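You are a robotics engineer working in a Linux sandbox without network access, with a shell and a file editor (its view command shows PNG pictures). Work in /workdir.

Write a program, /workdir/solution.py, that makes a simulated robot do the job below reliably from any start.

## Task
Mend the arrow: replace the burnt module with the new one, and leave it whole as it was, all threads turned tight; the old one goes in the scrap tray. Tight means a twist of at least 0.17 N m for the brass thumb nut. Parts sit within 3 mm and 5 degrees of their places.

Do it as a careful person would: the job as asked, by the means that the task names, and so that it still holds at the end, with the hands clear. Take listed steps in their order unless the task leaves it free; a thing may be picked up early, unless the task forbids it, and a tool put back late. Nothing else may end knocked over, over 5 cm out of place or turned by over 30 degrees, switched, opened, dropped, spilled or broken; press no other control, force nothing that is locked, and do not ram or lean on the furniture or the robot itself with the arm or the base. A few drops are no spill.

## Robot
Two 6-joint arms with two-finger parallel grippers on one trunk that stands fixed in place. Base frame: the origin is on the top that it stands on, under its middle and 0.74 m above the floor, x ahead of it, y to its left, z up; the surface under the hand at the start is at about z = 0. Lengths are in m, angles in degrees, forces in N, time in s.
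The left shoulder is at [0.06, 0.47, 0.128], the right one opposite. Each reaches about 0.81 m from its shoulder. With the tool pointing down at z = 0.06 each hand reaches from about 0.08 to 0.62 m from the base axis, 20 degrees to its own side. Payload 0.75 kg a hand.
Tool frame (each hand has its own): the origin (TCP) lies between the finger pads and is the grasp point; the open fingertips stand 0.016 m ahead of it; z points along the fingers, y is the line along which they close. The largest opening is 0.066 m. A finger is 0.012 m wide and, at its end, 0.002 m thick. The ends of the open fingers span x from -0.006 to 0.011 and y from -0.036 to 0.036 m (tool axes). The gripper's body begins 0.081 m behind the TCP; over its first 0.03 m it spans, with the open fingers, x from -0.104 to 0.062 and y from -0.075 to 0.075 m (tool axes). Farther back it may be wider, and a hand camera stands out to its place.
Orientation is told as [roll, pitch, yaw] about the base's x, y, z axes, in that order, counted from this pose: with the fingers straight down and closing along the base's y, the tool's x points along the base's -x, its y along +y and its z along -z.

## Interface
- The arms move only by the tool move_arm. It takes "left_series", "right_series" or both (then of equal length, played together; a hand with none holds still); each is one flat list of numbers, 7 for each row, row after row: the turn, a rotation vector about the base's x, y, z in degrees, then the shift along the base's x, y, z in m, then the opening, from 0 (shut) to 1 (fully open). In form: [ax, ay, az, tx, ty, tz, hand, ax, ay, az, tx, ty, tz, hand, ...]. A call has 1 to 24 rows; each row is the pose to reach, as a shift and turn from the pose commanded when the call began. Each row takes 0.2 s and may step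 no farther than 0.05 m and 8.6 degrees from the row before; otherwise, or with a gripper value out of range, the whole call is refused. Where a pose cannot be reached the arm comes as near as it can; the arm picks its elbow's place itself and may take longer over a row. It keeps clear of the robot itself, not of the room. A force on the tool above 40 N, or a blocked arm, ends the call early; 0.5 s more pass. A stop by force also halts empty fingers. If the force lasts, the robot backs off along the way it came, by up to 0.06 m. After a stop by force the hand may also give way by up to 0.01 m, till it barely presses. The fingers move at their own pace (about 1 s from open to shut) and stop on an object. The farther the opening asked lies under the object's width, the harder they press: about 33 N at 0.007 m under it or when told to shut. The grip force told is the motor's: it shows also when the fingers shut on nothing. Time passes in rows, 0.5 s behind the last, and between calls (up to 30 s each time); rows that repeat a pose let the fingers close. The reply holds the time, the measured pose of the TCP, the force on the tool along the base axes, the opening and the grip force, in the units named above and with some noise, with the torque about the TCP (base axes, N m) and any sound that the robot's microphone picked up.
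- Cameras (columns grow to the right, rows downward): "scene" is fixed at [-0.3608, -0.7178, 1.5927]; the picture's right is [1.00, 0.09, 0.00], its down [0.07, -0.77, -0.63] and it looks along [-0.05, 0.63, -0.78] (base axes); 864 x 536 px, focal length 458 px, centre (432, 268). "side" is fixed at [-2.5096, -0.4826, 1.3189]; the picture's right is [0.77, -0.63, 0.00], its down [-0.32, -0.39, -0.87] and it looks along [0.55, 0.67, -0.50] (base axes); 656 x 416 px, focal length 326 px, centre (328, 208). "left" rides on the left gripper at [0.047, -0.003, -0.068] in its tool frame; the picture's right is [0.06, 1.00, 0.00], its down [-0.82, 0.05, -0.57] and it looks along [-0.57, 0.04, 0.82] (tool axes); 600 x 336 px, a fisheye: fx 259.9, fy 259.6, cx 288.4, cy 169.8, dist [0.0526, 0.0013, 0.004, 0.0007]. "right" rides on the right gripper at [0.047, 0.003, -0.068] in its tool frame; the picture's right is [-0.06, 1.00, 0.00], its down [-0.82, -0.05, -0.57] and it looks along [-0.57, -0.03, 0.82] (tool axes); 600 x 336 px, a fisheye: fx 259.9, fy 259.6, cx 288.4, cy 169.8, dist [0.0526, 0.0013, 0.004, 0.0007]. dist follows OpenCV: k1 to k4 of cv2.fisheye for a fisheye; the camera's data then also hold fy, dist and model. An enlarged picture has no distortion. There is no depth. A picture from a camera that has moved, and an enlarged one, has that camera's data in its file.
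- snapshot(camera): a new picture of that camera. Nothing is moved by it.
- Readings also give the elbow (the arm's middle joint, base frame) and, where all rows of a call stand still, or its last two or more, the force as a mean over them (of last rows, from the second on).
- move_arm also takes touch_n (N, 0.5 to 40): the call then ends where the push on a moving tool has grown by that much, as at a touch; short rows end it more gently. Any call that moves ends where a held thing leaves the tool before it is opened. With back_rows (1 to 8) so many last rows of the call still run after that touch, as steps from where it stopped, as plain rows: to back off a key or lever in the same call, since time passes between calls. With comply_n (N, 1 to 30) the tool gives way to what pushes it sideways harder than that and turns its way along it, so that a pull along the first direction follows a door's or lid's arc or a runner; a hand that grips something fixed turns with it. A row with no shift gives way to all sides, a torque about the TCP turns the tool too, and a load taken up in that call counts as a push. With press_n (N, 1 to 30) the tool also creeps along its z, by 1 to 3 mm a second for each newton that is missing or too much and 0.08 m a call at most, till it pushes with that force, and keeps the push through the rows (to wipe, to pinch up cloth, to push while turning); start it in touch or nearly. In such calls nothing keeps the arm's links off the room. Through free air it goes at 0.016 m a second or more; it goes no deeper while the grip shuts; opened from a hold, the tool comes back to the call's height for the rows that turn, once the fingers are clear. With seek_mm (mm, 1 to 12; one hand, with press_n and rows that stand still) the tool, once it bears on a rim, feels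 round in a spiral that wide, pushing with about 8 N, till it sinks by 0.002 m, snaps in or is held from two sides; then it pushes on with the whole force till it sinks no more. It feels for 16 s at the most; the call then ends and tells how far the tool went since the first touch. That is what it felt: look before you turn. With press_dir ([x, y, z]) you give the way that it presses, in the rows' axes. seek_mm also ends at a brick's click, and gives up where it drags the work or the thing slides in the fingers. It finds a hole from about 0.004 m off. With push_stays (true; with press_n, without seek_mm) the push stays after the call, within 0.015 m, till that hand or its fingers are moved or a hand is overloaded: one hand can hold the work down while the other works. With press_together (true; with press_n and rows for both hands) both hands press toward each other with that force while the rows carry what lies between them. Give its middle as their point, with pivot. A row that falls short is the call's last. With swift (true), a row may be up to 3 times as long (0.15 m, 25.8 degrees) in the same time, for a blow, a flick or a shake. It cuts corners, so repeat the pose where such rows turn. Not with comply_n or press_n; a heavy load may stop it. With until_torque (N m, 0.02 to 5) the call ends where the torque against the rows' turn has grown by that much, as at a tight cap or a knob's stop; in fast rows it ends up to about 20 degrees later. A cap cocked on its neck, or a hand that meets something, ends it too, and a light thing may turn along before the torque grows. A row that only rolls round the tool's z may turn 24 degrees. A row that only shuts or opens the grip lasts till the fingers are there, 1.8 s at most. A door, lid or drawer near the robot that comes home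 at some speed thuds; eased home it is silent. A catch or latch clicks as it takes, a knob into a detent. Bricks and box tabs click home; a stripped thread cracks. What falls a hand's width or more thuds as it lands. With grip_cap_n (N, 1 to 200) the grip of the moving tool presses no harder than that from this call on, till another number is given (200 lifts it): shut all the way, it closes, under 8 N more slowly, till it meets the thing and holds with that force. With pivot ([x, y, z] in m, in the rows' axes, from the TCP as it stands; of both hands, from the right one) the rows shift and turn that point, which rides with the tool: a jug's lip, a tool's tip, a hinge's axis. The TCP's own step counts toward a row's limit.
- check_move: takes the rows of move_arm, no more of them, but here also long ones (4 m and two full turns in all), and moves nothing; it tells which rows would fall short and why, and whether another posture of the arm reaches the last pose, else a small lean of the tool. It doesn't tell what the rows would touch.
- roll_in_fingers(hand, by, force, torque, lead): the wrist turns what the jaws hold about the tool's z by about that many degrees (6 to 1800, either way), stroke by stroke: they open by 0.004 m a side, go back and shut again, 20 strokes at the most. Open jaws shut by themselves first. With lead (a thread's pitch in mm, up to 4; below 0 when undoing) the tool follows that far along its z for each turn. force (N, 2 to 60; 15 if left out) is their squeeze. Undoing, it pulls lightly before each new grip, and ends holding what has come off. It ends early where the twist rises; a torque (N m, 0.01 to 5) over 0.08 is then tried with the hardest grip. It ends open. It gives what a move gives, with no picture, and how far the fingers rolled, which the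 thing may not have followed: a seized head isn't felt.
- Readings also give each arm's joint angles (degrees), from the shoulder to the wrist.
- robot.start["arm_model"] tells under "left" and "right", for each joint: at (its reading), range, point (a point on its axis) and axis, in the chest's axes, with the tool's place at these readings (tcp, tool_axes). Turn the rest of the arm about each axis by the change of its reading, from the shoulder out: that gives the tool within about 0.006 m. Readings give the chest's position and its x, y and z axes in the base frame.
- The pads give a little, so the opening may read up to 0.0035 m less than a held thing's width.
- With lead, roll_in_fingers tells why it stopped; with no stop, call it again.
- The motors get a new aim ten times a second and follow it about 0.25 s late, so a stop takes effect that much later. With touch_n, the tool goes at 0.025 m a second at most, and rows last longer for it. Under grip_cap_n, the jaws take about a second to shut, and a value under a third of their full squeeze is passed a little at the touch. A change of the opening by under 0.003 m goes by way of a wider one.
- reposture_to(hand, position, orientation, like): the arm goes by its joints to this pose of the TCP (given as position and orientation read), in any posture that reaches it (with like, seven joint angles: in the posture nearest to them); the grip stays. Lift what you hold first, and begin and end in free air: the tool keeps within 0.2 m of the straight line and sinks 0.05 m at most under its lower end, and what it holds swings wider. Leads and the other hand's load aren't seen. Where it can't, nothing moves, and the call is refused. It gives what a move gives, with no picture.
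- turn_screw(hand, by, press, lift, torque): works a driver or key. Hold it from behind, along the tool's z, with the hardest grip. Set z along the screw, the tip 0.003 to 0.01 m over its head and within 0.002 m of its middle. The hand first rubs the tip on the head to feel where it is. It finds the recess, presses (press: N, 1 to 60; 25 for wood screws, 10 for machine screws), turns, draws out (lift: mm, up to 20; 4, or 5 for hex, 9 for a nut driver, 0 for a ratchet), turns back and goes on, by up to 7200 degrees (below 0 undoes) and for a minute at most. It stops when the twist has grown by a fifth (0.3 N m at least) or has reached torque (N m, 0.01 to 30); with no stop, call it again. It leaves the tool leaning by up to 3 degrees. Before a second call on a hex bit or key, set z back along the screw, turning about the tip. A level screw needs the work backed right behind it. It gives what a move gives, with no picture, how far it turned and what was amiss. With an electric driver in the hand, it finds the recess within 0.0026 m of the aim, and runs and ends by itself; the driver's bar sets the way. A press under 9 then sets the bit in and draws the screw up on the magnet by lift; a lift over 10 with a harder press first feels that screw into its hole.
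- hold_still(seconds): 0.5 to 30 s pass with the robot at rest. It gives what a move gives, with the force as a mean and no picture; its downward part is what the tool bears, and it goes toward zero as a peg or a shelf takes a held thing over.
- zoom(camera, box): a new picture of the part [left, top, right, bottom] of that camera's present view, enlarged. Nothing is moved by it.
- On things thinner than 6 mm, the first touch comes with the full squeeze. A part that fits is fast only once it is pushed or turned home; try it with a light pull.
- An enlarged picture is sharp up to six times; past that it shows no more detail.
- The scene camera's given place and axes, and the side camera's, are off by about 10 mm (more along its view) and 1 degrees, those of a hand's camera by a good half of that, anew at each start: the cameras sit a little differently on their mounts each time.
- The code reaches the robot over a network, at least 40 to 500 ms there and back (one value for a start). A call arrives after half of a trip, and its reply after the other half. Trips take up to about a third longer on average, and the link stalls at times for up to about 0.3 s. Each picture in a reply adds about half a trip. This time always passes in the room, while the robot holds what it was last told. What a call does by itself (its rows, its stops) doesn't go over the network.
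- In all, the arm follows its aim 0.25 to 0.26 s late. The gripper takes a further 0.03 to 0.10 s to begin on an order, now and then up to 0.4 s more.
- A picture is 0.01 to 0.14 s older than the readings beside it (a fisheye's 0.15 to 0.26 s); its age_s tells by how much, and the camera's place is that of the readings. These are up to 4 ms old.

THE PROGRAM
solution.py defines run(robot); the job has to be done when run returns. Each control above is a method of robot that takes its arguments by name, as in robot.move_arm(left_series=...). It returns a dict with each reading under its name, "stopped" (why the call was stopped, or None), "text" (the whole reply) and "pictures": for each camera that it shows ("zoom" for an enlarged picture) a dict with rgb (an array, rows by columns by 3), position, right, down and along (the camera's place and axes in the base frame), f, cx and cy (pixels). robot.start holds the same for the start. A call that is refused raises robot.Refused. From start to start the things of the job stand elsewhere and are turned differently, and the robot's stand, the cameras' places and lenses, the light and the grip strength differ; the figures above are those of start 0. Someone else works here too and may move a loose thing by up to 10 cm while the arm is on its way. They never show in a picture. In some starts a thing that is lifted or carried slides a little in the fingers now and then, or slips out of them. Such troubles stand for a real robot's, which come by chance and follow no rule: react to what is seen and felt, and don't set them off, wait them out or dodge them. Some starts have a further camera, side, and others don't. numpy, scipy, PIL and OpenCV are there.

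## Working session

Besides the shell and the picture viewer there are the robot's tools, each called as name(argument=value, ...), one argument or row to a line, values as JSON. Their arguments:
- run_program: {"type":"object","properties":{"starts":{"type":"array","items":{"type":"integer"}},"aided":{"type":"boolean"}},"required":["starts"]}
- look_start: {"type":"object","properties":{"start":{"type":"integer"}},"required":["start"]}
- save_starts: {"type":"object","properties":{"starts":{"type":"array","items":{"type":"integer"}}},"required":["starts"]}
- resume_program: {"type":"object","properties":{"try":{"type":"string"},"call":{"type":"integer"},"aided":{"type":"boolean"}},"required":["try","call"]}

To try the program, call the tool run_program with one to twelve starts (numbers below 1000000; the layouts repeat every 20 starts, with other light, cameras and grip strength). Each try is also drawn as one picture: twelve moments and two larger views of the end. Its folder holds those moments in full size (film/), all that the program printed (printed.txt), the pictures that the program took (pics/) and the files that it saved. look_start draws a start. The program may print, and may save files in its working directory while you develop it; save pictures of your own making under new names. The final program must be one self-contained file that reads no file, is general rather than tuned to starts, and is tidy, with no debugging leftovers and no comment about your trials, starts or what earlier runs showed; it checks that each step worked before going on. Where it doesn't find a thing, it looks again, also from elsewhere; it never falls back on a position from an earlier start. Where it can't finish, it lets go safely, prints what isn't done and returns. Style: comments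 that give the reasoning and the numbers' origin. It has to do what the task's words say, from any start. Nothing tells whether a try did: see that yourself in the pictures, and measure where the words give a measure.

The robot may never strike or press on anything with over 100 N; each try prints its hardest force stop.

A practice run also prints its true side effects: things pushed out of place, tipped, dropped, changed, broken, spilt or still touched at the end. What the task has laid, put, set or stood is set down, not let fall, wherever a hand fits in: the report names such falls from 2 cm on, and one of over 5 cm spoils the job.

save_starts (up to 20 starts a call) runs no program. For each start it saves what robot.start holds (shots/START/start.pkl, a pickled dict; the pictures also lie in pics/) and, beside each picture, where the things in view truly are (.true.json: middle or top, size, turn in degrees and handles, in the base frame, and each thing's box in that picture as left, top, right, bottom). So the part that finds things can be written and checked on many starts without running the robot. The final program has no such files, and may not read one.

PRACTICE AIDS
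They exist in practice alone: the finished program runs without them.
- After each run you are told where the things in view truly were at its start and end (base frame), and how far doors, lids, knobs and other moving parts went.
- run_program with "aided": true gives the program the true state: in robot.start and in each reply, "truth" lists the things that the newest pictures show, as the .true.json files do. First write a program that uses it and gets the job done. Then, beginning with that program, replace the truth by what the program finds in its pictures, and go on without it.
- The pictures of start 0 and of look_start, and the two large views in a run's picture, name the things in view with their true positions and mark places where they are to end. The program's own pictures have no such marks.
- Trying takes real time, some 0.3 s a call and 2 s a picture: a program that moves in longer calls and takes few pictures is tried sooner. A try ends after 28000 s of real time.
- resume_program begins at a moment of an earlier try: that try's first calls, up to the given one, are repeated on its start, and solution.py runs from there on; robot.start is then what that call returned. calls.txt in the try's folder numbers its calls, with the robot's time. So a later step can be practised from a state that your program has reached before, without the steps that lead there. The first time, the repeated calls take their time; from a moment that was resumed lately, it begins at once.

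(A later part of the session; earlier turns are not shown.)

```bash
cd /workdir/dev; cat f_steps.py
```

```text
# ---------------------------------------------------------------- the job

LEANS = (0, 15, -15, 30, -30, 40, -40)      # of a grasp, about the line along which the fingers close
TURN = 2 * np.pi
TIGHT = 0.17                                # N m, as the task gives it
SURELY_TIGHT = TIGHT + 0.1                  # a torque reading scatters by about 0.035 N m
BEARING = 0.15                              # a twist that a nut which runs freely does not reach


class Job(Bench):
    """The handling of the parts, and the steps of the job. The left hand does all the work on the sign."""

    # ------------------------------------------------------------ handling

    def free_places(self, thing, near, arm):
        """Points on the bare bench with room for a thing and the fingers round it. The first are
        near a given point, within an arm's easy reach, and not where the right hand holds the sign."""
        gaps = cv2.distanceTransform(self.bare.astype(np.uint8), cv2.DIST_L2, 5)[::10, ::10].ravel() * CELL
        points = np.pad(MAP[::10, ::10].reshape(-1, 2), ((0, 0), (0, 1)))
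        leaflet, mast = np.interp(points[:, 1], MAP_Y, self.back) - points[:, 0], np.hypot(*points.T[:2]) - 0.1
        clear = np.min([gaps, distance(points, self.boxes(thing)), leaflet, mast], axis=0)
        needed = max(norm(thing.size[:2]) / 2 + 15 * MM, 45 * MM)       # the open fingers stand out by 36 mm
        reach = np.linalg.norm(points - arm.shoulder * [1, 1, 0], axis=1)
        # From 0.24 to 0.52 m off its shoulder, a hand can point down and still turn and lean freely.
        cost = np.linalg.norm(points - near * [1, 1, 0], axis=1) + 3 * np.maximum(abs(reach - 0.38) - 0.14, 0)
        cost += 8 * np.maximum(needed - clear, 0)
        if self.burnt.seat is not None:
            cost += 2 * np.maximum(0.12 - np.linalg.norm(points - apply(self.board.pose, [0.19, 0, 0]), axis=1), 0)
        chosen = []
        for i in np.argsort(cost):
            if len(chosen) < 10 and clear[i] > needed - 12 * MM and all(norm(points[i] - p) > 0.035 for p in chosen):
                chosen.append(points[i])
        return chosen

    def parking(self, thing, near, arm, turn=np.eye(4)):
        """Poses for a thing on the bare bench, tipped by `turn` from the way it lies now."""
        lying = turn @ frame(self.laid_flat(thing, thing.pose)[:3, :3])
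        points = box_points(lying, thing.size)
        lying = shift(*-points.mean(0)[:2], -points[:, 2].min()) @ lying
        return [shift(*point) @ spin(z=yaw * DEG) @ lying for point in self.free_places(thing, near, arm)
                for yaw in (0, 45, -45, 90, -90, 135, -135, 180)]

    def access(self, arm, pose, opening, boxes):
        """The comfort of a grasp for an arm that has to come to it from above."""
        return -1.0 if arm.posture(shift(z=50 * MM) @ pose) is None else self.comfort(arm, pose, opening, boxes)

    def best_place(self, arm, grasp, width, places, boxes, limit=1.0):
        """The score and the place at which an arm is most at ease with that grasp; early ones are preferred."""
        best, choice = 0.0, None
        for rank, place in enumerate(places):
            cost = rank * 0.1 * MM
            if min(limit, AMPLE) - cost <= best:
                break
            if (score := min(limit, self.access(arm, place @ grasp, width + SPREAD, boxes)) - cost) > best:
                best, choice = score, place
        return best, choice

    def plan(self, thing, places, arms, leans, cramped=False):
        """The arm, grasp, width and opening that serve best to take a thing to one of these places, or None.
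        In a cramped spot the fingers open by just 4 mm a side, and an awkward grasp is not held against it."""
        boxes, best, choice = self.boxes(thing), 3 * MM, None
        for arm, (grasp, width, cost) in product(arms, thing.grasps(leans)):
            opening, cost = (width + 8 * MM, cost / 5) if cramped else (width + SPREAD, cost)
            if AMPLE - cost > best and (limit := self.access(arm, thing.pose @ grasp, opening, boxes)) - cost > best:
                score = self.best_place(arm, grasp, width, places, boxes, limit)[0] - cost
                if score > best:
                    best, choice = score, (arm, grasp, width, opening)
        return choice

    def approach(self, arm, thing, grasp, opening):
        """Bring the open fingers round a thing, looking again at each stage: someone may move it."""
        planned, top = thing.pose, thing.top
        over = ((box_points(np.eye(4), thing.size) - (grasp @ TIPS)[:3, 3]) @ top).max() + 12 * MM
        self.travel(arm, planned @ shift(*top * (over + 8 * MM)) @ grasp, opening)
        for height in (over, 0.0, 0.0):
            if not self.see(arm.look(), thing) or apart(thing.pose, planned) > 20 * MM:
                raise Moved(f'the {thing.name} was moved')
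            goal = thing.pose @ shift(*top * height) @ grasp
            if abs(goal[2, 3] - arm.pose[2, 3]) > 4 * MM:
                arm.move(goal, 3 * MM)
            arm.settle(goal, *((2 * MM, 3 * MM) if height else (0.8 * MM, 1.5 * MM)))

    def grip(self, arm, thing, width):
        """Shut the fingers, and check by their opening that they have the thing."""
        before = arm.opening
        arm.set_grip(0, thing.squeeze)
        if not -4 * MM < (found := arm.opening) - width < 2 * MM:       # the pads give by up to 3.5 mm
            arm.set_grip(before)
            thing.seat = None       # so that it is looked for by its own looks
            raise Trouble(f'the fingers shut to {found / MM:.0f} mm on the {thing.name}')
        aside = apply(inverse(arm.pose), thing.middle)[1]       # shutting has brought it midway between the pads
        arm.load, arm.held, arm.width = thing, shift(y=-aside) @ inverse(arm.pose) @ thing.pose, width

    def pick(self, thing, arm, grasp, width, opening):
        """Grip a loose thing, lift it, and measure how it hangs in the fingers."""
        self.withdraw(arm.other)
        self.approach(arm, thing, grasp, opening)
        self.grip(arm, thing, width)
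        on_sign, thing.seat = thing is self.hood and thing.pose[2, 3] > 6 * MM, None
        arm.rise(47 * MM if on_sign else 20 * MM, 3 * MM)       # the hood has to clear the stud
        self.see_load(arm.look())
        return arm

    def put_down(self, arm, places):
        """Set the load down at one of these places, and rise clear of it."""
        thing = arm.load
        place = self.best_place(arm, inverse(arm.held), arm.width, places, self.boxes(thing))[1]
        if place is None:
            raise Trouble(f'the {arm.side} hand reaches no place for the {thing.name}')
        self.travel(arm, shift(z=30 * MM) @ place @ inverse(arm.held))
        self.lower_onto(arm, place)

    def lower_onto(self, arm, place):
        """Lower the load until it bears, let go and rise. Tells if it is then seen to lie there."""
        thing = arm.load
        self.see_load(arm.look())
        goal = place @ inverse(arm.held)
        arm.move(shift(z=6 * MM) @ goal)
        arm.set_down(arm.pose[2, 3] - goal[2, 3])
        arm.let_go()
        thing.pose = self.laid_flat(thing, thing.pose)
        arm.rise(max(thing.size) if not thing.upright else 35 * MM)
        return self.see(arm.look(), thing)

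    def ways(self, thing, places, arms, leans):
        """Ways to get a thing nearer to its places, the best first: (places, arms, leans, if it is then there).
        If it lies the wrong way up, or out of those arms' reach, either hand sets it down in a better way."""
        near = self.tray.middle if thing is self.burnt else thing.middle
        if thing.upright or thing is self.burnt:
            yield places(), arms, leans, True
        else:       # tipped by 72 degrees, about as far as the hand has room to lean, it falls onto the next face
            axes = self.laid_flat(thing, thing.pose)[:3, :3].T
            for axis in (axes[1], -axes[1]) if axes[2, 2] < -0.5 else (np.cross(axes[2], [0, 0, 1]),):
                yield self.parking(thing, near, arms[0], spin(*72 * DEG * axis)), self.arms, LEANS, False
        yield self.parking(thing, near, arms[0]), self.arms, LEANS, False

    def take(self, thing, places, arms, leans):
        """Get a thing, from wherever it is, into a hand that can put it at one of the places."""
        for _ in range(7):      # enough to tip a thing over twice and to pass it from hand to hand
            if thing.seat is None or not self.see(self.left.look(), thing):
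                self.find(thing)
            on_board = apply(inverse(self.board.pose), thing.middle)
            if thing is self.nut and norm(on_board[:2] - Board.NUT[:2, 3]) < 4 * MM:
                return self.unscrew()
            if isinstance(thing, Module) and norm(on_board - apply(Board.SOCKET, [0, 0, Module.size[2] / 2])) < 4 * MM:
                return self.pull_out(thing)
            for cramped, (goals, hands, angles, there) in product((False, True), self.ways(thing, places, arms, leans)):
                if choice := self.plan(thing, goals, hands, angles, cramped):
                    break
            else:
                break
            arm = self.pick(thing, *choice)
            if there:
                return arm
            self.put_down(arm, goals)
        raise Trouble(f'the {thing.name} cannot be gripped where it lies')

    def bring(self, thing, places, put, arms, leans=LEANS):
        """Take a thing and have `put` set it in its place and check it there. After a slip, a
        thing that was moved or a check that failed, it is looked for and taken again."""
        def action(attempt):
            holder = next((arm for arm in self.arms if arm.load is thing), None)
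            if holder and (holder not in arms or attempt % 2 == 0):     # a fresh grasp may do better
                self.put_down(holder, self.parking(thing, thing.middle, arms[0]))
                holder = None
            return put(holder or self.take(thing, places, arms, leans))

        return self.persist(action, 10)

    def park(self, thing):
        """Take a part off the sign and lay it on the bench near by."""
        def places():
            return self.parking(thing, apply(self.board.pose, Board.HOOD[:3, 3]), self.left)

        self.bring(thing, places, lambda arm: self.put_down(arm, places()), self.arms)

    def over_seat(self, arm, seat):
        """How far the load is from its seat, along and about the board's axes, or None if they do not show.
        Both are measured in the same picture, so the arm's errors drop out."""
        view = arm.look()
        if self.see_load(view) and self.see(view, self.board):
            return gap(inverse(self.board.pose) @ arm.pose @ arm.held, seat)
        return None

    def align(self, arm, seat, height, within):
        """Hold the load that high over its seat. Returns the height at which it came to rest."""
        for _ in range(6):
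            over = self.over_seat(arm, seat)
            if over is None:
                arm.rise(20 * MM)
                self.find(self.board, [arm])
                raise Moved(f'the {arm.load.name} and its seat do not show as they did')
            miss = over - [0, 0, height, 0, 0, 0]
            if norm(miss[:2]) < within and abs(miss[2]) < 2.6 * MM and norm(miss[3:]) < 1.6 * DEG:
                break
            goal = self.board.pose @ shift(z=height) @ seat @ inverse(arm.held)
            if norm(miss[:3]) > 5 * MM:
                arm.move(goal, 3 * MM)
            arm.settle(goal, 0.75 * within, 2 * MM, arm.held)
        return over[2]

    def lower_into(self, arm, seat, clear, first_touch):
        """Bring the load over its seat, `clear` above it, and down; it may touch from `first_touch` on."""
        self.travel(arm, self.board.pose @ shift(z=clear) @ seat @ inverse(arm.held))
        self.align(arm, seat, clear, 2 * MM)
        arm.set_down(self.align(arm, seat, first_touch + 4 * MM, 0.8 * MM))

    def off_seat(self, view, thing, seat, freedom):
        """How far a part is from its seat, along and about the board's axes; None if it does not show there."""
        if not self.see(view, self.board):
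            return None
        view.doubt = np.zeros(6)
        fit = self.fit(view, thing, self.board.pose @ seat, self.board.pose @ seat, freedom)
        return gap(inverse(self.board.pose) @ fit.pose, seat) if fit.likely else None

    def leave_seated(self, arm, seat):
        """Let go of the load, rise, and see that it sits on its seat."""
        thing = arm.load
        arm.let_go()
        arm.rise(32 * MM, 4 * MM)
        off = self.off_seat(arm.look(), thing, seat, amounts(1, 1, 2, 2, 2, 2))
        if off is None or norm(off[:2]) > 2.5 * MM or abs(off[5]) > 4 * DEG:        # the task allows 3 mm and 5 degrees
            raise Trouble(f'the {thing.name} does not sit on its seat')
        if off[2] + abs(off[3:5]) @ thing.size[1::-1] / 2 > 2 * MM:     # on a guide rib, a corner stands 3 mm high
            raise Trouble(f'the {thing.name} stands high on its seat')
        thing.seat, thing.pose = seat, self.board.pose @ seat

    # ------------------------------------------------------------ the nut

    def nut_grasp(self, angle):
        """The left hand's grasp of the nut on the stud, in the board's frame, with the last joint at that angle."""
        arm, grasp = self.left, Board.NUT @ shift(z=5 * MM) @ DOWN @ inverse(TIPS)     # the tips clear the hood by 5 mm
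        for yaw in (0, np.pi):
            if (q := arm.posture(self.board.pose @ grasp @ spin(z=yaw))) is not None:
                turned = arm.pose_at(q + ROLL * (angle - q[5]))
                return inverse(self.board.pose) @ turned
        raise Trouble('the left hand does not reach the stud')

    def stroke(self):
        """The longest turn of the last joint that has room over the stud: (start, end) for undoing."""
        angles, boxes = np.arange(-145, 146, 10) * DEG, self.boxes(self.nut)
        poses = [self.board.pose @ self.nut_grasp(angle) for angle in angles]
        free = [self.room(pose, 45 * MM, boxes, gain=6) > 12 * MM for pose in poses]
        ends = np.flatnonzero(np.diff(np.r_[0, free, 0])).reshape(-1, 2)
        if not len(ends) or np.diff(ends).max() < 6:
            raise Trouble('the hand has no room to turn the nut')
        first, last = ends[np.diff(ends).argmax()]
        ccw = self.left.axes[5] @ self.left.home[:3, 2] < 0
        return (angles[first], angles[last - 1])[::1 if ccw else -1]

    def regrip_nut(self, angle):
        """Open, turn back to that angle, centre on the stud and grip. Returns the nut's height over its seat."""
        arm, nut = self.left, self.nut
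        if arm.load:
            arm.let_go()
        arm.anchor()
        if (clear := (arm.pose @ TIPS)[2, 3] - (self.board.pose @ Board.NUT)[2, 3]) < 3.5 * MM:
            arm.rise(6 * MM - clear, 2 * MM)        # fingertips that brush the hood would drag the sign along
        arm.roll(angle - arm.q[5])
        arm.ease()
        off = self.off_seat(arm.look(), nut, nut.seat, amounts(0.5, 0.5, 1.5, 0.5, 0.5, 0.1))
        if off is None:
            nut.seat = None
            raise Moved('the thumb nut does not show on the stud')
        nut.seat = shift(z=off[2]) @ nut.seat
        self.record(self.board, self.board.pose)
        height = nut.seat[2, 3] - Board.NUT[2, 3]
        arm.settle(self.board.pose @ shift(z=height) @ self.nut_grasp(arm.q[5]))
        self.grip(arm, nut, Nut.size[0])
        return height

    def unscrew(self):
        """Turn the nut off the stud, stroke by stroke, and end with it in the left hand."""
        arm, nut = self.left, self.nut
        risen = np.clip((inverse(self.board.pose @ Board.NUT) @ nut.pose)[2, 3], 0, Nut.THREAD)
        nut.seat = shift(z=risen) @ Board.NUT
        self.find(nut, [arm])
        start, end = self.stroke()
        self.approach(arm, nut, inverse(Board.NUT) @ self.nut_grasp(start), Nut.size[0] + SPREAD)
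        for _ in range(int(12 * TURN / abs(end - start))):      # twice the turns that the thread has
            height = self.regrip_nut(start)
            if height < 0.3 * MM:       # pressed onto the bench, the loose sign stays put while the nut breaks free
                arm.press(5)
                arm.roll(np.sign(end - start) * 40 * DEG, 4 * DEG)
                arm.ease()
            arm.roll(end - arm.q[5])
            # A nut that has come free drops back by a pitch at each turn, so the last turns are counted.
            risen = height if height < Nut.THREAD - 1.7 * MM else max(risen, height)
            risen += Nut.PITCH * abs(end - start) / TURN
            if risen > Nut.THREAD + 0.6 * MM:
                arm.ease()
                held = arm.pose
                arm.rise(7 * MM, 2 * MM)
                over = self.over_seat(arm, Board.NUT)
                if over is not None and over[2] > Nut.THREAD + 1.5 * MM:        # the sign has stayed behind
                    nut.seat = None
                    arm.rise(8 * MM, 2 * MM)
                    return arm
                arm.move(held, 2 * MM)
        raise Trouble('the thumb nut does not come off the stud')

    def screw_down(self, start, end):
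        """Run the nut down the stud and tighten it. Returns the greatest twist."""
        arm, way, span = self.left, np.sign(end - start), abs(end - start)
        running, pulls = [arm.torque[2]], []
        for _ in range(int(12 * TURN / span) + 4):
            height = self.regrip_nut(start)
            easy = min(span, (height - 0.7 * MM) / Nut.PITCH * TURN)       # heights are good to about 0.3 mm
            if easy > 0 and not pulls:
                if arm.roll(way * easy, until_torque=BEARING):
                    if height - abs(arm.q[5] - start) / TURN * Nut.PITCH > 1.6 * MM:
                        raise Trouble('the thumb nut binds before it is down')
                    pulls.append(BEARING)
                    continue
                running.append(arm.torque[2])
            # Once the nut bears, the twist builds up within 20 degrees. Then the pads slip, and walk off
            # the nut if the stroke goes on; so it ends after 50 degrees, or when the hand starts to stray.
            twists, centred = [], arm.pose
            while way * (end - arm.q[5]) > 10 * DEG and len(twists) < 5 and max(twists, default=0) < SURELY_TIGHT:
                if len(twists) == (0 if pulls else 1):
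                    arm.press(5)
                    centred = arm.pose
                arm.roll(way * 10 * DEG, 4 * DEG)
                twist = arm.torque[2] - np.median(running)      # the joint's own friction shows in the reading
                if twists or pulls or twist > 0.1:
                    twists.append(twist)
                if len(twists) > 1 and norm(gap(arm.pose, centred)[:2]) > 2.5 * MM:
                    break
            if max(twists, default=0) > BEARING:
                pulls.append(max(twists))
            if len(pulls) > 3 or len(pulls) > 1 and max(pulls) > SURELY_TIGHT:
                return max(pulls)
        raise Trouble('the thumb nut does not come tight')

    # ------------------------------------------------------------ the steps

    def undo_nut(self):
        self.park(self.nut)

    def lift_hood(self):
        self.park(self.hood)

    def tray_places(self):
        """Poses for the burnt module in the middle of the tray, those that need least turning first."""
        lying = frame(self.laid_flat(self.burnt, self.burnt.pose)[:3, :3])
        points = box_points(lying, Module.size)
        middle = shift(*self.tray.middle[:2] - points.mean(0)[:2], Tray.FLOOR - points[:, 2].min())
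        return [middle @ shift(*points.mean(0)[:2]) @ spin(z=yaw * DEG) @ shift(*-points.mean(0)[:2]) @ lying
                for yaw in sorted(range(-180, 180, 20), key=abs)]

    def plan_pull(self, module):
        """A grasp of the module in the socket for the left hand, and a pose in which the shut right hand presses on the
        board's end beside it, both in the board's frame. The hands lean apart to make room for each other."""
        board, boxes, best, choice = self.board.pose, self.boxes(module), 4 * MM, None
        holds = []
        for y, heading, yaw in product((-0.03, -0.05, 0.0, 0.05), (-45, 0, 45), range(0, 360, 45)):
            # The tips, whose middle is 3.5 mm off the tool's axis, go between the guide rib and the board's edge.
            tips = leaning([0.112, y, Board.size[2]], heading * DEG, 35 * DEG, (heading + yaw) * DEG)
            hold = tips @ inverse(TIPS @ shift(3.5 * MM))
            ease = self.comfort(self.right, board @ shift(z=9 * MM) @ hold, 0, boxes + module.boxes())
            if ease > best:
                holds.append((ease, hold))
        for grasp, width, _ in module.grasps((30, -30, 20, -20)):
            poses = [shift(z=height) @ module.pose @ grasp for height in (0, 30 * MM)]
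            ease = min(self.comfort(self.left, pose, width + SPREAD, boxes) for pose in poses)
            if width > Module.size[0] or ease <= best:
                continue
            if module is self.burnt and self.best_place(self.left, grasp, width, self.tray_places(), boxes)[1] is None:
                ease -= 8 * MM
            for limit, hold in holds:
                if min(ease, limit) > best:
                    other = gripper_boxes(board @ hold, 0)
                    score = min(ease, limit, *(self.room(pose, width + SPREAD, other, gain=2) for pose in poses))
                    if score > best:
                        best, choice = score, (grasp, hold)
        if choice is None:
            raise Trouble('the two hands have no room beside each other on the sign')
        return choice

    def pull_out(self, module):
        """The socket holds a module harder than the sign weighs, so the right hand holds the sign down."""
        left, right = self.arms
        turned = abs(yaw_of(inverse(self.board.pose) @ module.pose)) > np.pi / 2
        module.seat = Board.SOCKET @ spin(z=np.pi * turned)
        self.record(self.board, self.board.pose)
        grasp, hold = self.plan_pull(module)
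        self.withdraw(left)
        self.travel(right, self.board.pose @ shift(z=45 * MM) @ hold, 0)
        try:
            for height in (20 * MM, 10 * MM):
                if not self.see(right.look(), self.board):
                    raise Moved('the sign was moved')
                right.move(self.board.pose @ shift(z=height) @ hold)
                right.settle(self.board.pose @ shift(z=height) @ hold, 1.5 * MM, 3 * MM)
            # A corner of the leaning tip touches first. The push is twice the pull that frees a module.
            right.set_down(right.pose[2, 3] - (self.board.pose @ hold)[2, 3] - 4 * MM)
            right.press(13)
            right.pressing = True
            self.approach(left, module, grasp, Module.size[0] + SPREAD)
            self.grip(left, module, Module.size[0])
            seated = left.pose[2, 3]
            for force in range(2, 21, 2):
                left.press(-force)
                if left.pose[2, 3] - seated > 6 * MM:       # the socket is 5 mm deep
                    break
            else:
                raise Trouble(f'the {module.name} stays in the socket')
            module.seat = None
            left.ease()
            left.rise(seated + 22 * MM - left.pose[2, 3], 3 * MM)
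            self.see_load(left.look())
        except Trouble:
            left.ease()
            raise
        finally:
            right.ease()
            right.move(shift(z=10 * MM) @ right.pose @ shift(z=-25 * MM))
            self.withdraw(right)
        return left

    def scrap_module(self):
        """Pull the burnt module and lay it in the tray; by way of the bench, if only the other hand gets there."""
        def put(arm):
            place = self.best_place(arm, inverse(arm.held), arm.width, self.tray_places(), self.boxes(self.burnt))[1]
            if place is None:
                self.put_down(arm, self.parking(self.burnt, self.tray.middle, arm.other))
                return put(self.take(self.burnt, self.tray_places, self.arms, LEANS))
            self.travel(arm, shift(z=45 * MM) @ place @ inverse(arm.held))
            planned = self.tray.pose
            if not self.see(arm.look(), self.tray):
                self.find(self.tray)
            if apart(self.tray.pose, planned) > 12 * MM:
                raise Moved('the scrap tray was moved')
            if not self.lower_onto(arm, place):
                self.find(self.burnt)
            if not self.in_tray(self.burnt.pose):
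                raise Trouble('the burnt module is not in the scrap tray')

        self.bring(self.burnt, self.tray_places, put, self.arms)

    def latched(self):
        """The socket's catch snaps as it takes a module, and pops as it lets go."""
        heard = ' '.join(self.sounds)
        return heard.rfind('snap') > heard.rfind('pop')

    def fit_module(self):
        """Press the new module into the socket, with its print the same way round as the old one's."""
        def put(arm):
            self.sounds.clear()
            self.lower_into(arm, Board.SOCKET, 20 * MM, 5 * MM)     # the socket's frame is 5 mm high
            for force in (10, 16):
                if not self.latched():
                    arm.press(force)
            if not self.latched() and (over := self.over_seat(arm, Board.SOCKET)) is not None and over[2] > 1.8 * MM:
                raise Trouble("the new module stands on the socket's rim")
            self.leave_seated(arm, Board.SOCKET)
            if not self.latched():      # it is then taken out again, with a fresh grasp
                raise Trouble('the new module has not snapped home')

        self.bring(self.new, lambda: [self.board.pose @ Board.SOCKET], put, [self.left])

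    def fit_hood(self):
        """Lower the hood over the stud, and between its guide ribs."""
        def put(arm):
            # The stud stands 35 mm over the board, and 7 mm of it go through the hood's hole.
            self.lower_into(arm, Board.HOOD, 47 * MM, 7 * MM)
            arm.press(6)
            if (over := self.over_seat(arm, Board.HOOD)) is not None and over[2] > 2.5 * MM:
                raise Trouble('the hood has not gone all the way down')
            self.leave_seated(arm, Board.HOOD)

        self.bring(self.hood, lambda: [self.board.pose @ Board.HOOD], put, [self.left])

    def fit_nut(self):
        """Set the nut on the stud's end, start the thread with one stroke, then run it down and tighten it."""
        free = shift(z=Nut.THREAD) @ Board.NUT

        def put(arm):
            end, start = self.stroke()
            self.lower_into(arm, free @ spin(z=yaw_of(self.nut_grasp(start) @ arm.held)), 16 * MM, 1 * MM)
            if norm(arm.held[:2, 3]) > 3 * MM or norm(arm.held[:2, 2]) > 6 * DEG:
                raise Trouble('the thumb nut has slid off the axis of the hand')
            if arm.roll(end - arm.q[5], until_torque=BEARING):
                arm.roll(start - arm.q[5])
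                raise Trouble('the thumb nut is cocked on the stud')
            over = self.over_seat(arm, free)
            if over is not None and (norm(over[:2]) > 2.5 * MM or over[2] > 0.3 * MM):
                raise Trouble("the thumb nut stands on the stud's end")
            self.nut.seat = shift(z=-abs(end - start) / TURN * Nut.PITCH) @ free
            twist = self.screw_down(start, end)
            self.leave_seated(arm, Board.NUT)
            return twist

        def places():
            return [self.board.pose @ free @ spin(z=yaw * DEG) for yaw in range(0, 360, 45)]

        twist = self.bring(self.nut, places, put, [self.left], (0,))
        if twist < TIGHT:
            raise Trouble(f'the fingers slip on the thumb nut at a twist of {twist:.2f} N m')

    def clear_hands(self):
        self.persist(lambda _: [self.withdraw(arm) for arm in self.arms], 3)

    def give_up(self):
        """Set down whatever the hands hold, and take them away."""
        with suppress(Trouble):
            self.recover()
        for arm in self.arms:
            with suppress(Trouble):
                if arm.load:
                    self.put_down(arm, self.parking(arm.load, arm.load.middle, arm))
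            with suppress(Trouble):
                if arm.load:        # with no free place in reach, it goes down where it is
                    lying = self.laid_flat(arm.load, arm.load.pose)
                    arm.set_down(arm.load.middle[2] - apply(lying, [0, 0, arm.load.size[2] / 2])[2])
                    arm.let_go()
                    arm.rise(40 * MM)
                self.withdraw(arm)


STEPS = [(Job.survey, 'finding the things'),
         (Job.undo_nut, 'taking off the thumb nut'),
         (Job.lift_hood, 'taking off the hood'),
         (Job.scrap_module, 'putting the burnt module in the scrap tray'),
         (Job.fit_module, 'fitting the new module'),
         (Job.fit_hood, 'putting the hood back'),
         (Job.fit_nut, 'tightening the thumb nut'),
         (Job.clear_hands, 'clearing the hands')]


def run(robot):
    job = Job(robot)
    for done, (step, _) in enumerate(STEPS):
        try:
            step(job)
        except Trouble as trouble:
            job.give_up()
            print(f'Stopped: {trouble}. Not done:', '; '.join(words for _, words in STEPS[done:]) + '.')
            return
    print('The arrow is mended.')
```

```bash
cd /workdir/dev; cat e_job.py
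```

```text
# ---------------------------------------------------------------- room to move

# The gripper as boxes, measured in the side camera's pictures: from and to along the tool's x,
# a finger's thickness or half the body's width, from and to behind the fingertips.
FINGER_BOXES = [(-3, 9, 6, 0, 12), (-10, 12, 12, 12, 25), (-17, 17, 18, 25, 45), (-26, 26, 25, 45, 85)]
BODY_BOXES = [(-20, 20, 75, 85, 112), (-32, 28, 35, 85, 140), (-40, 40, 40, 140, 230),      # rail, motor, wrist
              (25, 64, 12, 78, 102), (-116, -30, 24, 103, 145)]                             # two cameras
MAST = np.array([(0.05, 0.052), (0.06, 0.042), (0.10, 0.042), (0.11, 0.024)])       # its radius by height
SWEEP = grid([0.27], np.arange(0.36, -0.3, -0.13), [0.0])      # a picture from 0.2 m covers a strip 0.14 m wide
# Ways to sight the board that differ in all joints: the place along it, the hand's height, and its lean
# and its turn against the board in degrees. Where it lies close to a shoulder, the hand has to lean away from that.
SIGHTS = [(0.02, 0.16, 10, 90), (0.075, 0.11, 0, -90), (-0.02, 0.11, 25, 45), (0.06, 0.1, 30, 135),
          (0.01, 0.13, 15, 0), (0.0, 0.15, 20, -45), (0.06, 0.12, 10, 90), (0.03, 0.14, 25, -135)]
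SIGHTS += [(x, height + 0.02, -lean / 2, turn + 90) for x, height, lean, turn in SIGHTS]
AMPLE = 22 * MM     # room enough for a hand: twice what a move can stray
CRUISE = 0.06       # the tool's height on its way: fingers and load pass over all loose things, yet stay low


def gripper_boxes(pose, opening):
    boxes = [(x0, x1, way * (opening / MM + thick) / 2, thick, near, far)
             for x0, x1, thick, near, far in FINGER_BOXES for way in (1, -1)]
    boxes += [(x0, x1, 0, 2 * half, near, far) for x0, x1, half, near, far in BODY_BOXES]
    return [(pose @ TIPS @ shift((x0 + x1) / 2, y, -far), np.array([x1 - x0, width, far - near]))
            for x0, x1, y, width, near, far in np.array(boxes) * MM]


def box_points(pose, size):
    """Points all over a box's surface, at most 12 mm apart."""
    points = grid(*[np.linspace(-1, 1, int(length / (12 * MM)) + 2) for length in size])
    return apply(pose, (points[abs(points).max(1) > 0.999] + [0, 0, 1]) * size / 2)


@lru_cache
def gripper_points(opening_mm):
    return np.vstack([box_points(*box) for box in gripper_boxes(np.eye(4), opening_mm * MM)])


def distance(points, boxes):
    """How far each point is from the nearest of the boxes; below zero inside one."""
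    least = np.full(len(points), np.inf)
    for pose, size in boxes:
        beyond = abs(apply(inverse(pose @ shift(z=size[2] / 2)), points)) - size / 2
        least = np.minimum(least, np.linalg.norm(np.maximum(beyond, 0), axis=1) + np.minimum(beyond.max(1), 0))
    return least


class Bench:
    """What is known of the bench, and the ways of looking at it and of moving over it."""

    def __init__(self, robot):
        self.robot, self.sounds = robot, []
        self.left, self.right = self.arms = Arm(robot, 'left', self.sounds), Arm(robot, 'right', self.sounds)
        self.left.other, self.right.other = self.right, self.left
        self.nut, self.hood, self.burnt = Nut(Board.NUT), Hood(Board.HOOD), BurntModule(Board.SOCKET)
        self.board, self.tray, self.new = Board(self.hood), Tray(), NewModule()
        self.parts = [self.nut, self.hood, self.burnt, self.new]
        self.bare = np.zeros(MAP.shape[:2], bool)       # where the bare bench has been seen
        # The leaflet leans back by 1 in 2 behind all the job's things; along MAP_Y, its foot is at least this far out.
        self.back = np.full(len(MAP_Y), 0.36)

    def boxes(self, but=None, hand=None):
        """All that is known to stand on the bench, but for one thing, and with a hand if one is named."""
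        things = [self.board, self.tray] + self.parts
        boxes = [box for thing in things if thing.pose is not None and thing is not but for box in thing.boxes()]
        return boxes + (gripper_boxes(hand.pose, hand.opening) if hand else [])

    def from_shoulders(self, points):
        return np.minimum(*(np.linalg.norm(points[..., :2] - arm.shoulder[:2], axis=-1) for arm in self.arms))

    def room(self, pose, opening, boxes, load=None, gain=1):
        """The least distance of a hand at that pose, and of its load (a box in the tool's frame), from bench,
        robot, leaflet and boxes. At the fingertips, which have to come near, a distance counts `gain` times."""
        points = gripper_points(round(opening / MM))
        if load:
            points = np.vstack([points, box_points(*load)])
        world = apply(pose, points)
        x, y, z = world.T
        mast, leaflet = np.hypot(x, y) - np.interp(z, *MAST.T), 0.9 * (np.interp(y, MAP_Y, self.back) + z / 2 - x)
        free = np.min([z, mast, leaflet, self.from_shoulders(world) - 0.06, distance(world, boxes)], axis=0)
        return (free * (1 + (gain - 1) * ramp(points[:, 2], -0.03, 0.008))).min()

    def comfort(self, arm, pose, opening, boxes):
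        """How well an arm can take a pose, as a length: its room, up to AMPLE, cut down near the end of
        its reach, near the stretched wrist and near the ends of the wrist's turns. Below zero it cannot."""
        q = arm.posture(pose)
        if q is None:
            return -1.0
        elbow, twist, pitch, roll = abs(q[2:]) / DEG
        spare = min(elbow - 22, 153 - elbow, 110 - twist, 2 * (pitch - 8), 2 * (170 - roll))
        return min(AMPLE, spare * MM, self.room(pose, opening, boxes, gain=6))

    # ------------------------------------------------------------ moving

    def routes(self, arm, goal):
        """Ways to a goal as lists of stops, the low and direct ones first."""
        def raised(pose, height):
            return shift(z=max(0.0, height - pose[2, 3])) @ pose

        start = arm.pose
        for height in (CRUISE, 0.075, 0.09, 0.12, 0.16):
            yield [raised(start, height), raised(goal, height), goal]
        spots = grid([0.2, 0.26, 0.32], np.arange(-0.32, 0.33, 0.08), [0.09, 0.16])
        detour = np.linalg.norm(spots - start[:3, 3], axis=1) + np.linalg.norm(spots - goal[:3, 3], axis=1)
        for spot in spots[np.argsort(detour)]:      # the hand turns at a spot on the way
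            yield [raised(start, spot[2] - 0.02), frame(start[:3, :3], spot), frame(goal[:3, :3], spot),
                   raised(goal, spot[2] - 0.02), goal]
            yield [raised(start, spot[2] - 0.02), frame(goal[:3, :3], spot), raised(goal, spot[2] - 0.02), goal]

    def travel(self, arm, goal, opening=None):
        """Take a hand to a pose by a way that keeps it clear of everything."""
        boxes, load = self.boxes(arm.load, arm.other), arm.load and (arm.held, arm.load.size)
        widest = max(arm.opening, opening or 0)
        ends = [(pose, self.room(pose, widest, boxes, load) - 3 * MM) for pose in (arm.pose, goal)]
        wanted = (12 if arm.calibrated else 30) * MM      # free moves stray by up to 8 mm
        best, best_path = -8 * MM, None
        for stops in self.routes(arm, goal):
            path, spare = [arm.q], 0.0
            try:
                for last, stop in zip([arm.pose] + stops, stops):
                    if apart(last, stop) > 1e-6:        # a pause at each stop, or the lag would cut the corner
                        leg = arm.line(path[-1], stop, 0.012 if load or apart(last, stop) < 0.06 else 0.03)
                        path += leg + leg[-1:] * 2
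            except Unreached:
                continue
            for pose in (arm.pose_at(q) for a, b in zip(path, path[1:]) if a is not b for q in ((a + b) / 2, b)):
                needed = min(wanted, *(room + 0.3 * apart(pose, end) for end, room in ends))
                spare = min(spare, self.room(pose, widest, boxes, load) - needed)
                if spare <= best:
                    break
            if spare > best:
                best, best_path = spare, path
            if best == 0:
                break
        if best_path is None:
            raise Unreached(f'the {arm.side} hand has no clear way to {goal[:3, 3].round(3).tolist()}')
        if opening is not None:
            arm.grip = min(1.0, opening / FULL_OPENING)
        arm.follow(best_path[1:] or best_path, wait=1)

    def withdraw(self, arm):
        """Take a hand out of the way, to a place ahead of its shoulder."""
        rest = shift(0.26, 0.95 * arm.shoulder[1], 0.22) @ DOWN
        if apart(arm.pose, rest) > 0.04:
            self.travel(arm, rest, FULL_OPENING)

    def viewpoint(self, arm, point, height, yaws=None, leans=(0, 20, 35, 45)):
        """Put a hand's camera over a point, leaning no more than its reach demands. Tells if it could."""
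        heading = np.arctan2(*(arm.shoulder - point)[1::-1])
        if yaws is None:
            yaws = yaw_of(arm.pose @ DOWN) + np.array([0, 30, -30, 60, -60, 90, -90, 135, -135, 180]) * DEG
        self.withdraw(arm.other)
        poses = (leaning(point, heading, lean * DEG, yaw) @ shift(z=-height) for lean, yaw in product(leans, yaws))
        boxes = self.boxes(arm.load, arm.other)
        for pose in islice((pose for pose in poses if self.comfort(arm, pose, FULL_OPENING, boxes) > 15 * MM), 3):
            try:
                self.travel(arm, pose, None if arm.load else FULL_OPENING)
                return True
            except Unreached:
                arm.anchor()
        return False

    def look_from_above(self, point, height, arms, yaws=None):
        """A picture of a point from whichever of the arms is nearer, or None if none gets there."""
        for arm in sorted(arms, key=lambda arm: norm(point - arm.shoulder) - 0.12 * (arm is self.left)):
            if self.viewpoint(arm, point, height, yaws):
                view = arm.look()
                if arm.calibrated and not arm.load:
                    maps, seen = from_above(view, 0.0)
                    pale = (maps[LIGHT] > 0.45) & (maps[BLUE] < 0.15) & (maps[YELLOW] < 0.12) & (maps[RED] < 0.1)
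                    seen &= np.linalg.norm(MAP - view.pose[:2, 3], axis=2) < view.pose[2, 3]
                    self.bare = np.where(seen, pale, self.bare)
                return view
        return None

    def recover(self):
        """After a mishap: stop pushing, let go of what is still fast on the sign, and rise clear."""
        for arm in self.arms:
            arm.ease()
            if arm.grip == 0 and (arm.load is None or arm.load.seat is not None):
                arm.set_grip(arm.opening + SPREAD)
            if arm.pose[2, 3] < 0.075:
                arm.rise(30 * MM, 4 * MM)
            arm.anchor()
        for part in self.parts:
            if part.seat is None and part.pose is not None and all(arm.load is not part for arm in self.arms):
                part.pose = self.laid_flat(part, part.pose)

    def persist(self, action, tries):
        """Call an action, with the number of the attempt, until it gets through without trouble."""
        for attempt in range(tries):
            try:
                if attempt:
                    self.recover()
                return action(attempt)
            except Trouble as trouble:
                if attempt == tries - 1:
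                    raise
                print(f'Trying again: {trouble}.')

    # ------------------------------------------------------------ seeing

    def record(self, thing, pose):
        """Note where a thing is, and what follows from that for the parts on it and for the leaflet."""
        thing.pose = pose
        if thing is self.board:
            for part in self.parts:
                if part.seat is not None:
                    part.pose = pose @ part.seat
        # What was laid out has room behind it. A part that has rolled may touch the leaflet,
        # which stands up to 7 degrees askew.
        far = box_points(pose, thing.size)[:, 0].max()
        laid_out = thing in (self.board, self.tray) or thing is self.new and self.nut.seat is not None
        self.back = np.maximum(self.back, far + 10 * MM if laid_out else far - 0.13 * abs(MAP_Y - pose[1, 3]))

    def laid_flat(self, thing, pose):
        """The nearest pose in which a thing lies flat on what is under it."""
        middle, floor = apply(pose, [0, 0, thing.size[2] / 2]), 0.0
        for other, height in ((self.board, Board.size[2]), (self.tray, Tray.FLOOR), (self.hood, Hood.size[2])):
            if thing in self.parts and other is not thing and other.under(middle):
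                floor = max(floor, other.pose[2, 3] + height)
        up = abs(pose[2, :3]).argmax()
        axis = np.cross(pose[:3, up] * np.sign(pose[2, up]), [0, 0, 1])
        level = spin(*axis * np.arcsin(norm(axis)) / (norm(axis) + 1e-9)) @ frame(pose[:3, :3])
        return shift(*middle[:2], floor + thing.size[up] / 2) @ level @ shift(z=-thing.size[2] / 2)

    def in_tray(self, pose):
        x, y, z = apply(inverse(self.tray.pose) @ pose, [0, 0, Module.size[2] / 2])
        return abs(x) < Tray.size[0] / 2 - 10 * MM and abs(y) < Tray.size[1] / 2 - 10 * MM and z < 30 * MM

    def fit(self, view, thing, guess, pivot, freedom):
        """Fit a thing's model to a picture, and judge the fit as `likely` and as `sure`."""
        if thing is self.burnt:
            dark = any(other.under(apply(guess, [0, 0, thing.size[2] / 2])) for other in (self.board, self.tray))
            thing.look = thing.IN_TRAY if self.in_tray(guess) else thing.ON_DARK if dark else thing.ON_BENCH
        hiders = [(part.pose, part.size) for part in self.parts if part is not thing and part.pose is not None]
        hiders = [box for box in hiders if distance(guess[None, :3, 3], [box])[0] > -3 * MM]    # not what encloses it
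        hiders += gripper_boxes(view.arm.other.pose, view.arm.other.opening)
        fit = locate([(view, thing.model)], guess, pivot, freedom, hiders)
        # A thing that is where it was expected needs less proof than one that is found anew.
        fit.likely, fit.sure = fit.share > 0.6 and fit.count > 20, fit.share > 0.7 and fit.count > thing.least
        if thing is self.burnt:
            if thing.look is thing.ON_BENCH:        # there it stands out clearly, and so do other dark things
                fit.sure = fit.sure and fit.share > 0.78
            elif norm(gap(fit.pose, self.board.pose @ Board.SOCKET)[:3]) < 15 * MM and fit.pose[2, 2] > 0.75:
                # The socket's shadows look like soot and blur the outline, so there the contacts decide.
                fit.likely = fit.sure = fit.share > 0.3 and self.board.socket_covered(view)
        return fit

    def measure(self, view, thing, guess, astray):
        """Fit a thing within some mm of a guess: lying flat or, failing that, propped up on something."""
        middle, turn = shift(z=thing.size[2] / 2), astray * MM / max(thing.size) * 2 / DEG
        pivot, level = shift(*(guess @ middle)[:3, 3]), amounts(astray, astray, 0.5, 0.2, 0.2, turn)
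        fit = self.fit(view, thing, self.laid_flat(thing, guess), pivot, level)
        if thing not in self.parts or not 0.3 < fit.share < 0.85:
            return fit
        if isinstance(thing, Module):       # on its side it has nearly the same outline as on its face
            on_side = self.laid_flat(thing, fit.pose @ middle @ spin(y=np.pi / 2) @ inverse(middle))
            rolled = self.fit(view, thing, on_side, pivot, level)
            if rolled.share > max(0.8, fit.share + 0.1) and rolled.count > fit.count:
                return rolled
        if fit.share < 0.8 and distance(box_points(fit.pose, thing.size), self.boxes(thing)).min() < 6 * MM:
            propped = self.fit(view, thing, guess, pivot, amounts(astray, astray, 5, 14, 14, turn))
            if propped.share > max(0.8, fit.share + 0.15) and propped.count > fit.count:
                return propped
        return fit

    def see(self, view, thing):
        """Measure a thing anew where it was; one on its seat goes by the board. Tells if it is there."""
        thing = thing if thing.seat is None else self.board
        fit = self.measure(view, thing, thing.pose, 3)
        if fit.share < 0.75:
            wider = self.measure(view, thing, thing.pose, 10)
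            fit = wider if wider.sure and wider.share > fit.share + 0.1 else fit
        if fit.likely:
            self.record(thing, fit.pose)
        return fit.likely

    def see_load(self, view):
        """Measure how a hand holds its load, which can slide and swivel between the pads."""
        arm, doubt, view.doubt = view.arm, view.doubt, np.zeros(6)
        pads = arm.pose @ shift(z=8 * MM)
        fit = self.fit(view, arm.load, arm.load.pose, pads, amounts(1.5, 0.7, 1.5, 0.7, 2, 0.7))
        if fit.share < 0.85:
            slid = self.fit(view, arm.load, arm.load.pose, pads, amounts(6, 1, 6, 2, 12, 2))
            fit = slid if slid.share > fit.share + 0.05 and slid.count >= fit.count else fit
        view.doubt = doubt
        if fit.likely:
            arm.load.pose, arm.held = fit.pose, inverse(arm.pose) @ fit.pose
        return fit.likely

    def candidates(self, view, thing):
        """Fits of a thing wherever the picture has its colours, the best first."""
        where = np.linalg.norm(MAP - view.pose[:2, 3], axis=2) < 1.3 * view.pose[2, 3]      # not at a grazing angle
        where &= (MAP[..., 0] > 0) & (MAP[..., 0] < self.back + 0.13)                       # not far up the leaflet
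        where &= (np.linalg.norm(MAP, axis=2) > 0.06) & (self.from_shoulders(MAP) > 0.13)   # not the robot itself
        fits = []
        for rest in thing.rests:
            if not any(fit.sure and fit.share > 0.85 for fit in fits):
                fits += [self.measure(view, thing, guess, 5) for guess in thing.guesses(view, where, rest)]
        return sorted((fit for fit in fits if fit.share > 0.4), key=lambda fit: -fit.share ** 2 * fit.count)

    def find(self, thing, arms=None):
        """Look for a thing where it was last seen, then round about there, then all over the bench.
        What looks like it from afar is looked at from near by. Returns the picture that shows it."""
        # A place to look at is a point, the hand's height over it, and the hand's yaw in degrees (None for any).
        places, tried = [(point, 0.2, way * 90) for way in (1, -1) for point in SWEEP], []
        near = 0.16 if thing is self.board else 0.11        # from this height it shows whole between the fingers
        if thing.pose is not None:
            at = thing.middle * [1, 1, 0]
            around = [(at + step, 0.15, None) for step in circle(0.08, 4)]
            places = [(at, near, None), (at, 0.2, 90), (at, 0.2, -90)] + around + places
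        while places:
            point, height, yaw = places.pop(0)
            yaws = None if yaw is None else (yaw + np.array([0, 30, -30, 180, 90, -90])) * DEG
            view = self.look_from_above(point, height, arms or self.arms, yaws)
            if view is None:
                continue
            if thing.pose is not None and height == near and self.see(view, thing) and thing.faced(view):
                return view
            if thing.seat is not None:      # it goes where the board goes
                self.find(self.board, arms)
                places = [(thing.middle * [1, 1, 0], near, yaw) for yaw in (None, 0, 180)] * (not tried)
                tried.append(point)
                continue
            leads = []
            for fit in self.candidates(view, thing):
                middle = apply(fit.pose, [0, 0, thing.size[2] / 2]) * [1, 1, 0]
                if fit.sure and (thing is self.board or height == near and norm(middle - point) < 0.05):
                    self.record(thing, fit.pose)
                    if thing.faced(view):
                        return view
                # Each likely spot gets up to three close looks, from different sides because of glare.
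                earlier = sum(norm(middle - spot) < 0.03 for spot in tried)
                if earlier < 3 and all(norm(middle - lead[0]) > 0.03 for lead in leads):
                    tried.append(middle)
                    aside = yaw_of(view.arm.pose @ DOWN) / DEG + 120
                    leads.append((middle, near, aside if earlier or height == near else None))
            places = leads + places
        raise Trouble(f'the {thing.name} is nowhere to be seen')

    # ------------------------------------------------------------ calibration

    def calibrate(self, sightings):
        """Fit the joints' zero errors, and the board's place, to sightings of the board lying level."""
        board = self.laid_flat(self.board, self.board.pose)

        def misses(x):
            level, offsets, rows = board @ flat(*x[12:]), dict(zip(self.arms, (x[:6], x[6:12]))), []
            for view, seen, sigma in sightings:
                camera = view.arm.kinematics(view.q + offsets[view.arm])[0] @ view.arm.mount
                rows.append(gap(inverse(level) @ camera @ seen, np.eye(4)) / sigma)
            # The wrist's joints are read some degrees wrong, the big joints less.
            return np.concatenate(rows + [x[:12] / np.tile([3, 3.6, 3.6, 9, 9, 9], 2) / DEG, x[12:] / [0.1, 0.1, 1]])

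        x = least_squares(misses, np.r_[self.left.offset, self.right.offset, 0, 0, 0], loss='soft_l1', x_scale=0.01).x
        self.left.offset, self.right.offset = x[:6], x[6:12]
        self.record(self.board, board @ flat(*x[12:]))

    def mount_camera(self, arm):
        """Measure where a camera sits on its hand, from the fingers in its pictures."""
        start, told = self.robot.start, arm.mount
        pictures = [(View(start['pictures'][arm.side]), start[arm.side + '_opening'])]
        for point in sorted(SWEEP, key=lambda point: abs(point[1] - 0.4 * arm.shoulder[1]))[:3]:
            if self.viewpoint(arm, point, 0.2):
                pictures = [(arm.look(box), arm.opening) for box in (None, FINGER_ZOOM)] + pictures[-1:]
                arm.mount, fit = find_mount(pictures, told)
                if fit.share > 0.6:
                    return
        raise Trouble(f'the {arm.side} camera does not show its fingers clearly')

    def calibrate_arm(self, arm, sightings):
        """Sight the board from four postures, which is enough to tell an arm's six zero errors apart."""
        self.mount_camera(arm)
        whites = []
        for x, height, lean, turn in SIGHTS:
            if self.board.pose is None:
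                self.find(self.board, [arm])
            yaws = yaw_of(self.board.pose) + (turn + np.array([0, 180, 30, -30])) * DEG
            if not self.viewpoint(arm, apply(self.board.pose, [x, 0, 0]), height, yaws, (lean, -lean / 2, 35, 45)):
                continue
            view = arm.look()
            view.doubt = amounts(4, 4, 4, 1, 1, 1) if whites else view.doubt
            fit = self.measure(view, self.board, self.board.pose, 2)
            if not fit.sure:
                fit = next(iter(self.candidates(view, self.board)), fit)
                if fit.sure and norm(gap(fit.pose, self.board.pose)[:2]) > (0.015 if whites else 0.045):
                    raise Moved('the sign was moved')
            if fit.sure:
                sigma = np.hypot(np.sqrt(np.diag(fit.covariance)), amounts(0.5, 0.5, 0.5, 0.15, 0.15, 0.15))
                sightings.append((view, inverse(view.pose) @ fit.pose, sigma))
                whites.append(view.white)
                self.calibrate(sightings)
            if len(whites) == 4:
                arm.white, arm.calibrated = np.median(whites, axis=0), True
                return
        raise Trouble(f'the {arm.side} camera does not show the sign clearly')

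    def survey(self):
        """Measure both arms against the board, then find the tray, the new module and the bare bench."""
        def measure_arms(_):
            sightings, self.board.pose = [], None
            self.withdraw(self.right)
            for arm in self.arms:
                self.calibrate_arm(arm, sightings)

        def find_things(_):
            yaws = np.array([90, -90, 60, -60]) * DEG       # the picture's long side lies across the sweep
            views = [self.look_from_above(point, 0.2, self.arms, yaws) for point in SWEEP[::-1]]
            for thing in (self.tray, self.new):
                fits = [fit for view in views if view for fit in self.candidates(view, thing)[:1]]
                if fits:
                    thing.pose = max(fits, key=lambda fit: fit.share ** 4 * fit.count).pose
                self.find(thing)

        self.persist(measure_arms, 4)
        self.persist(find_things, 3)
```

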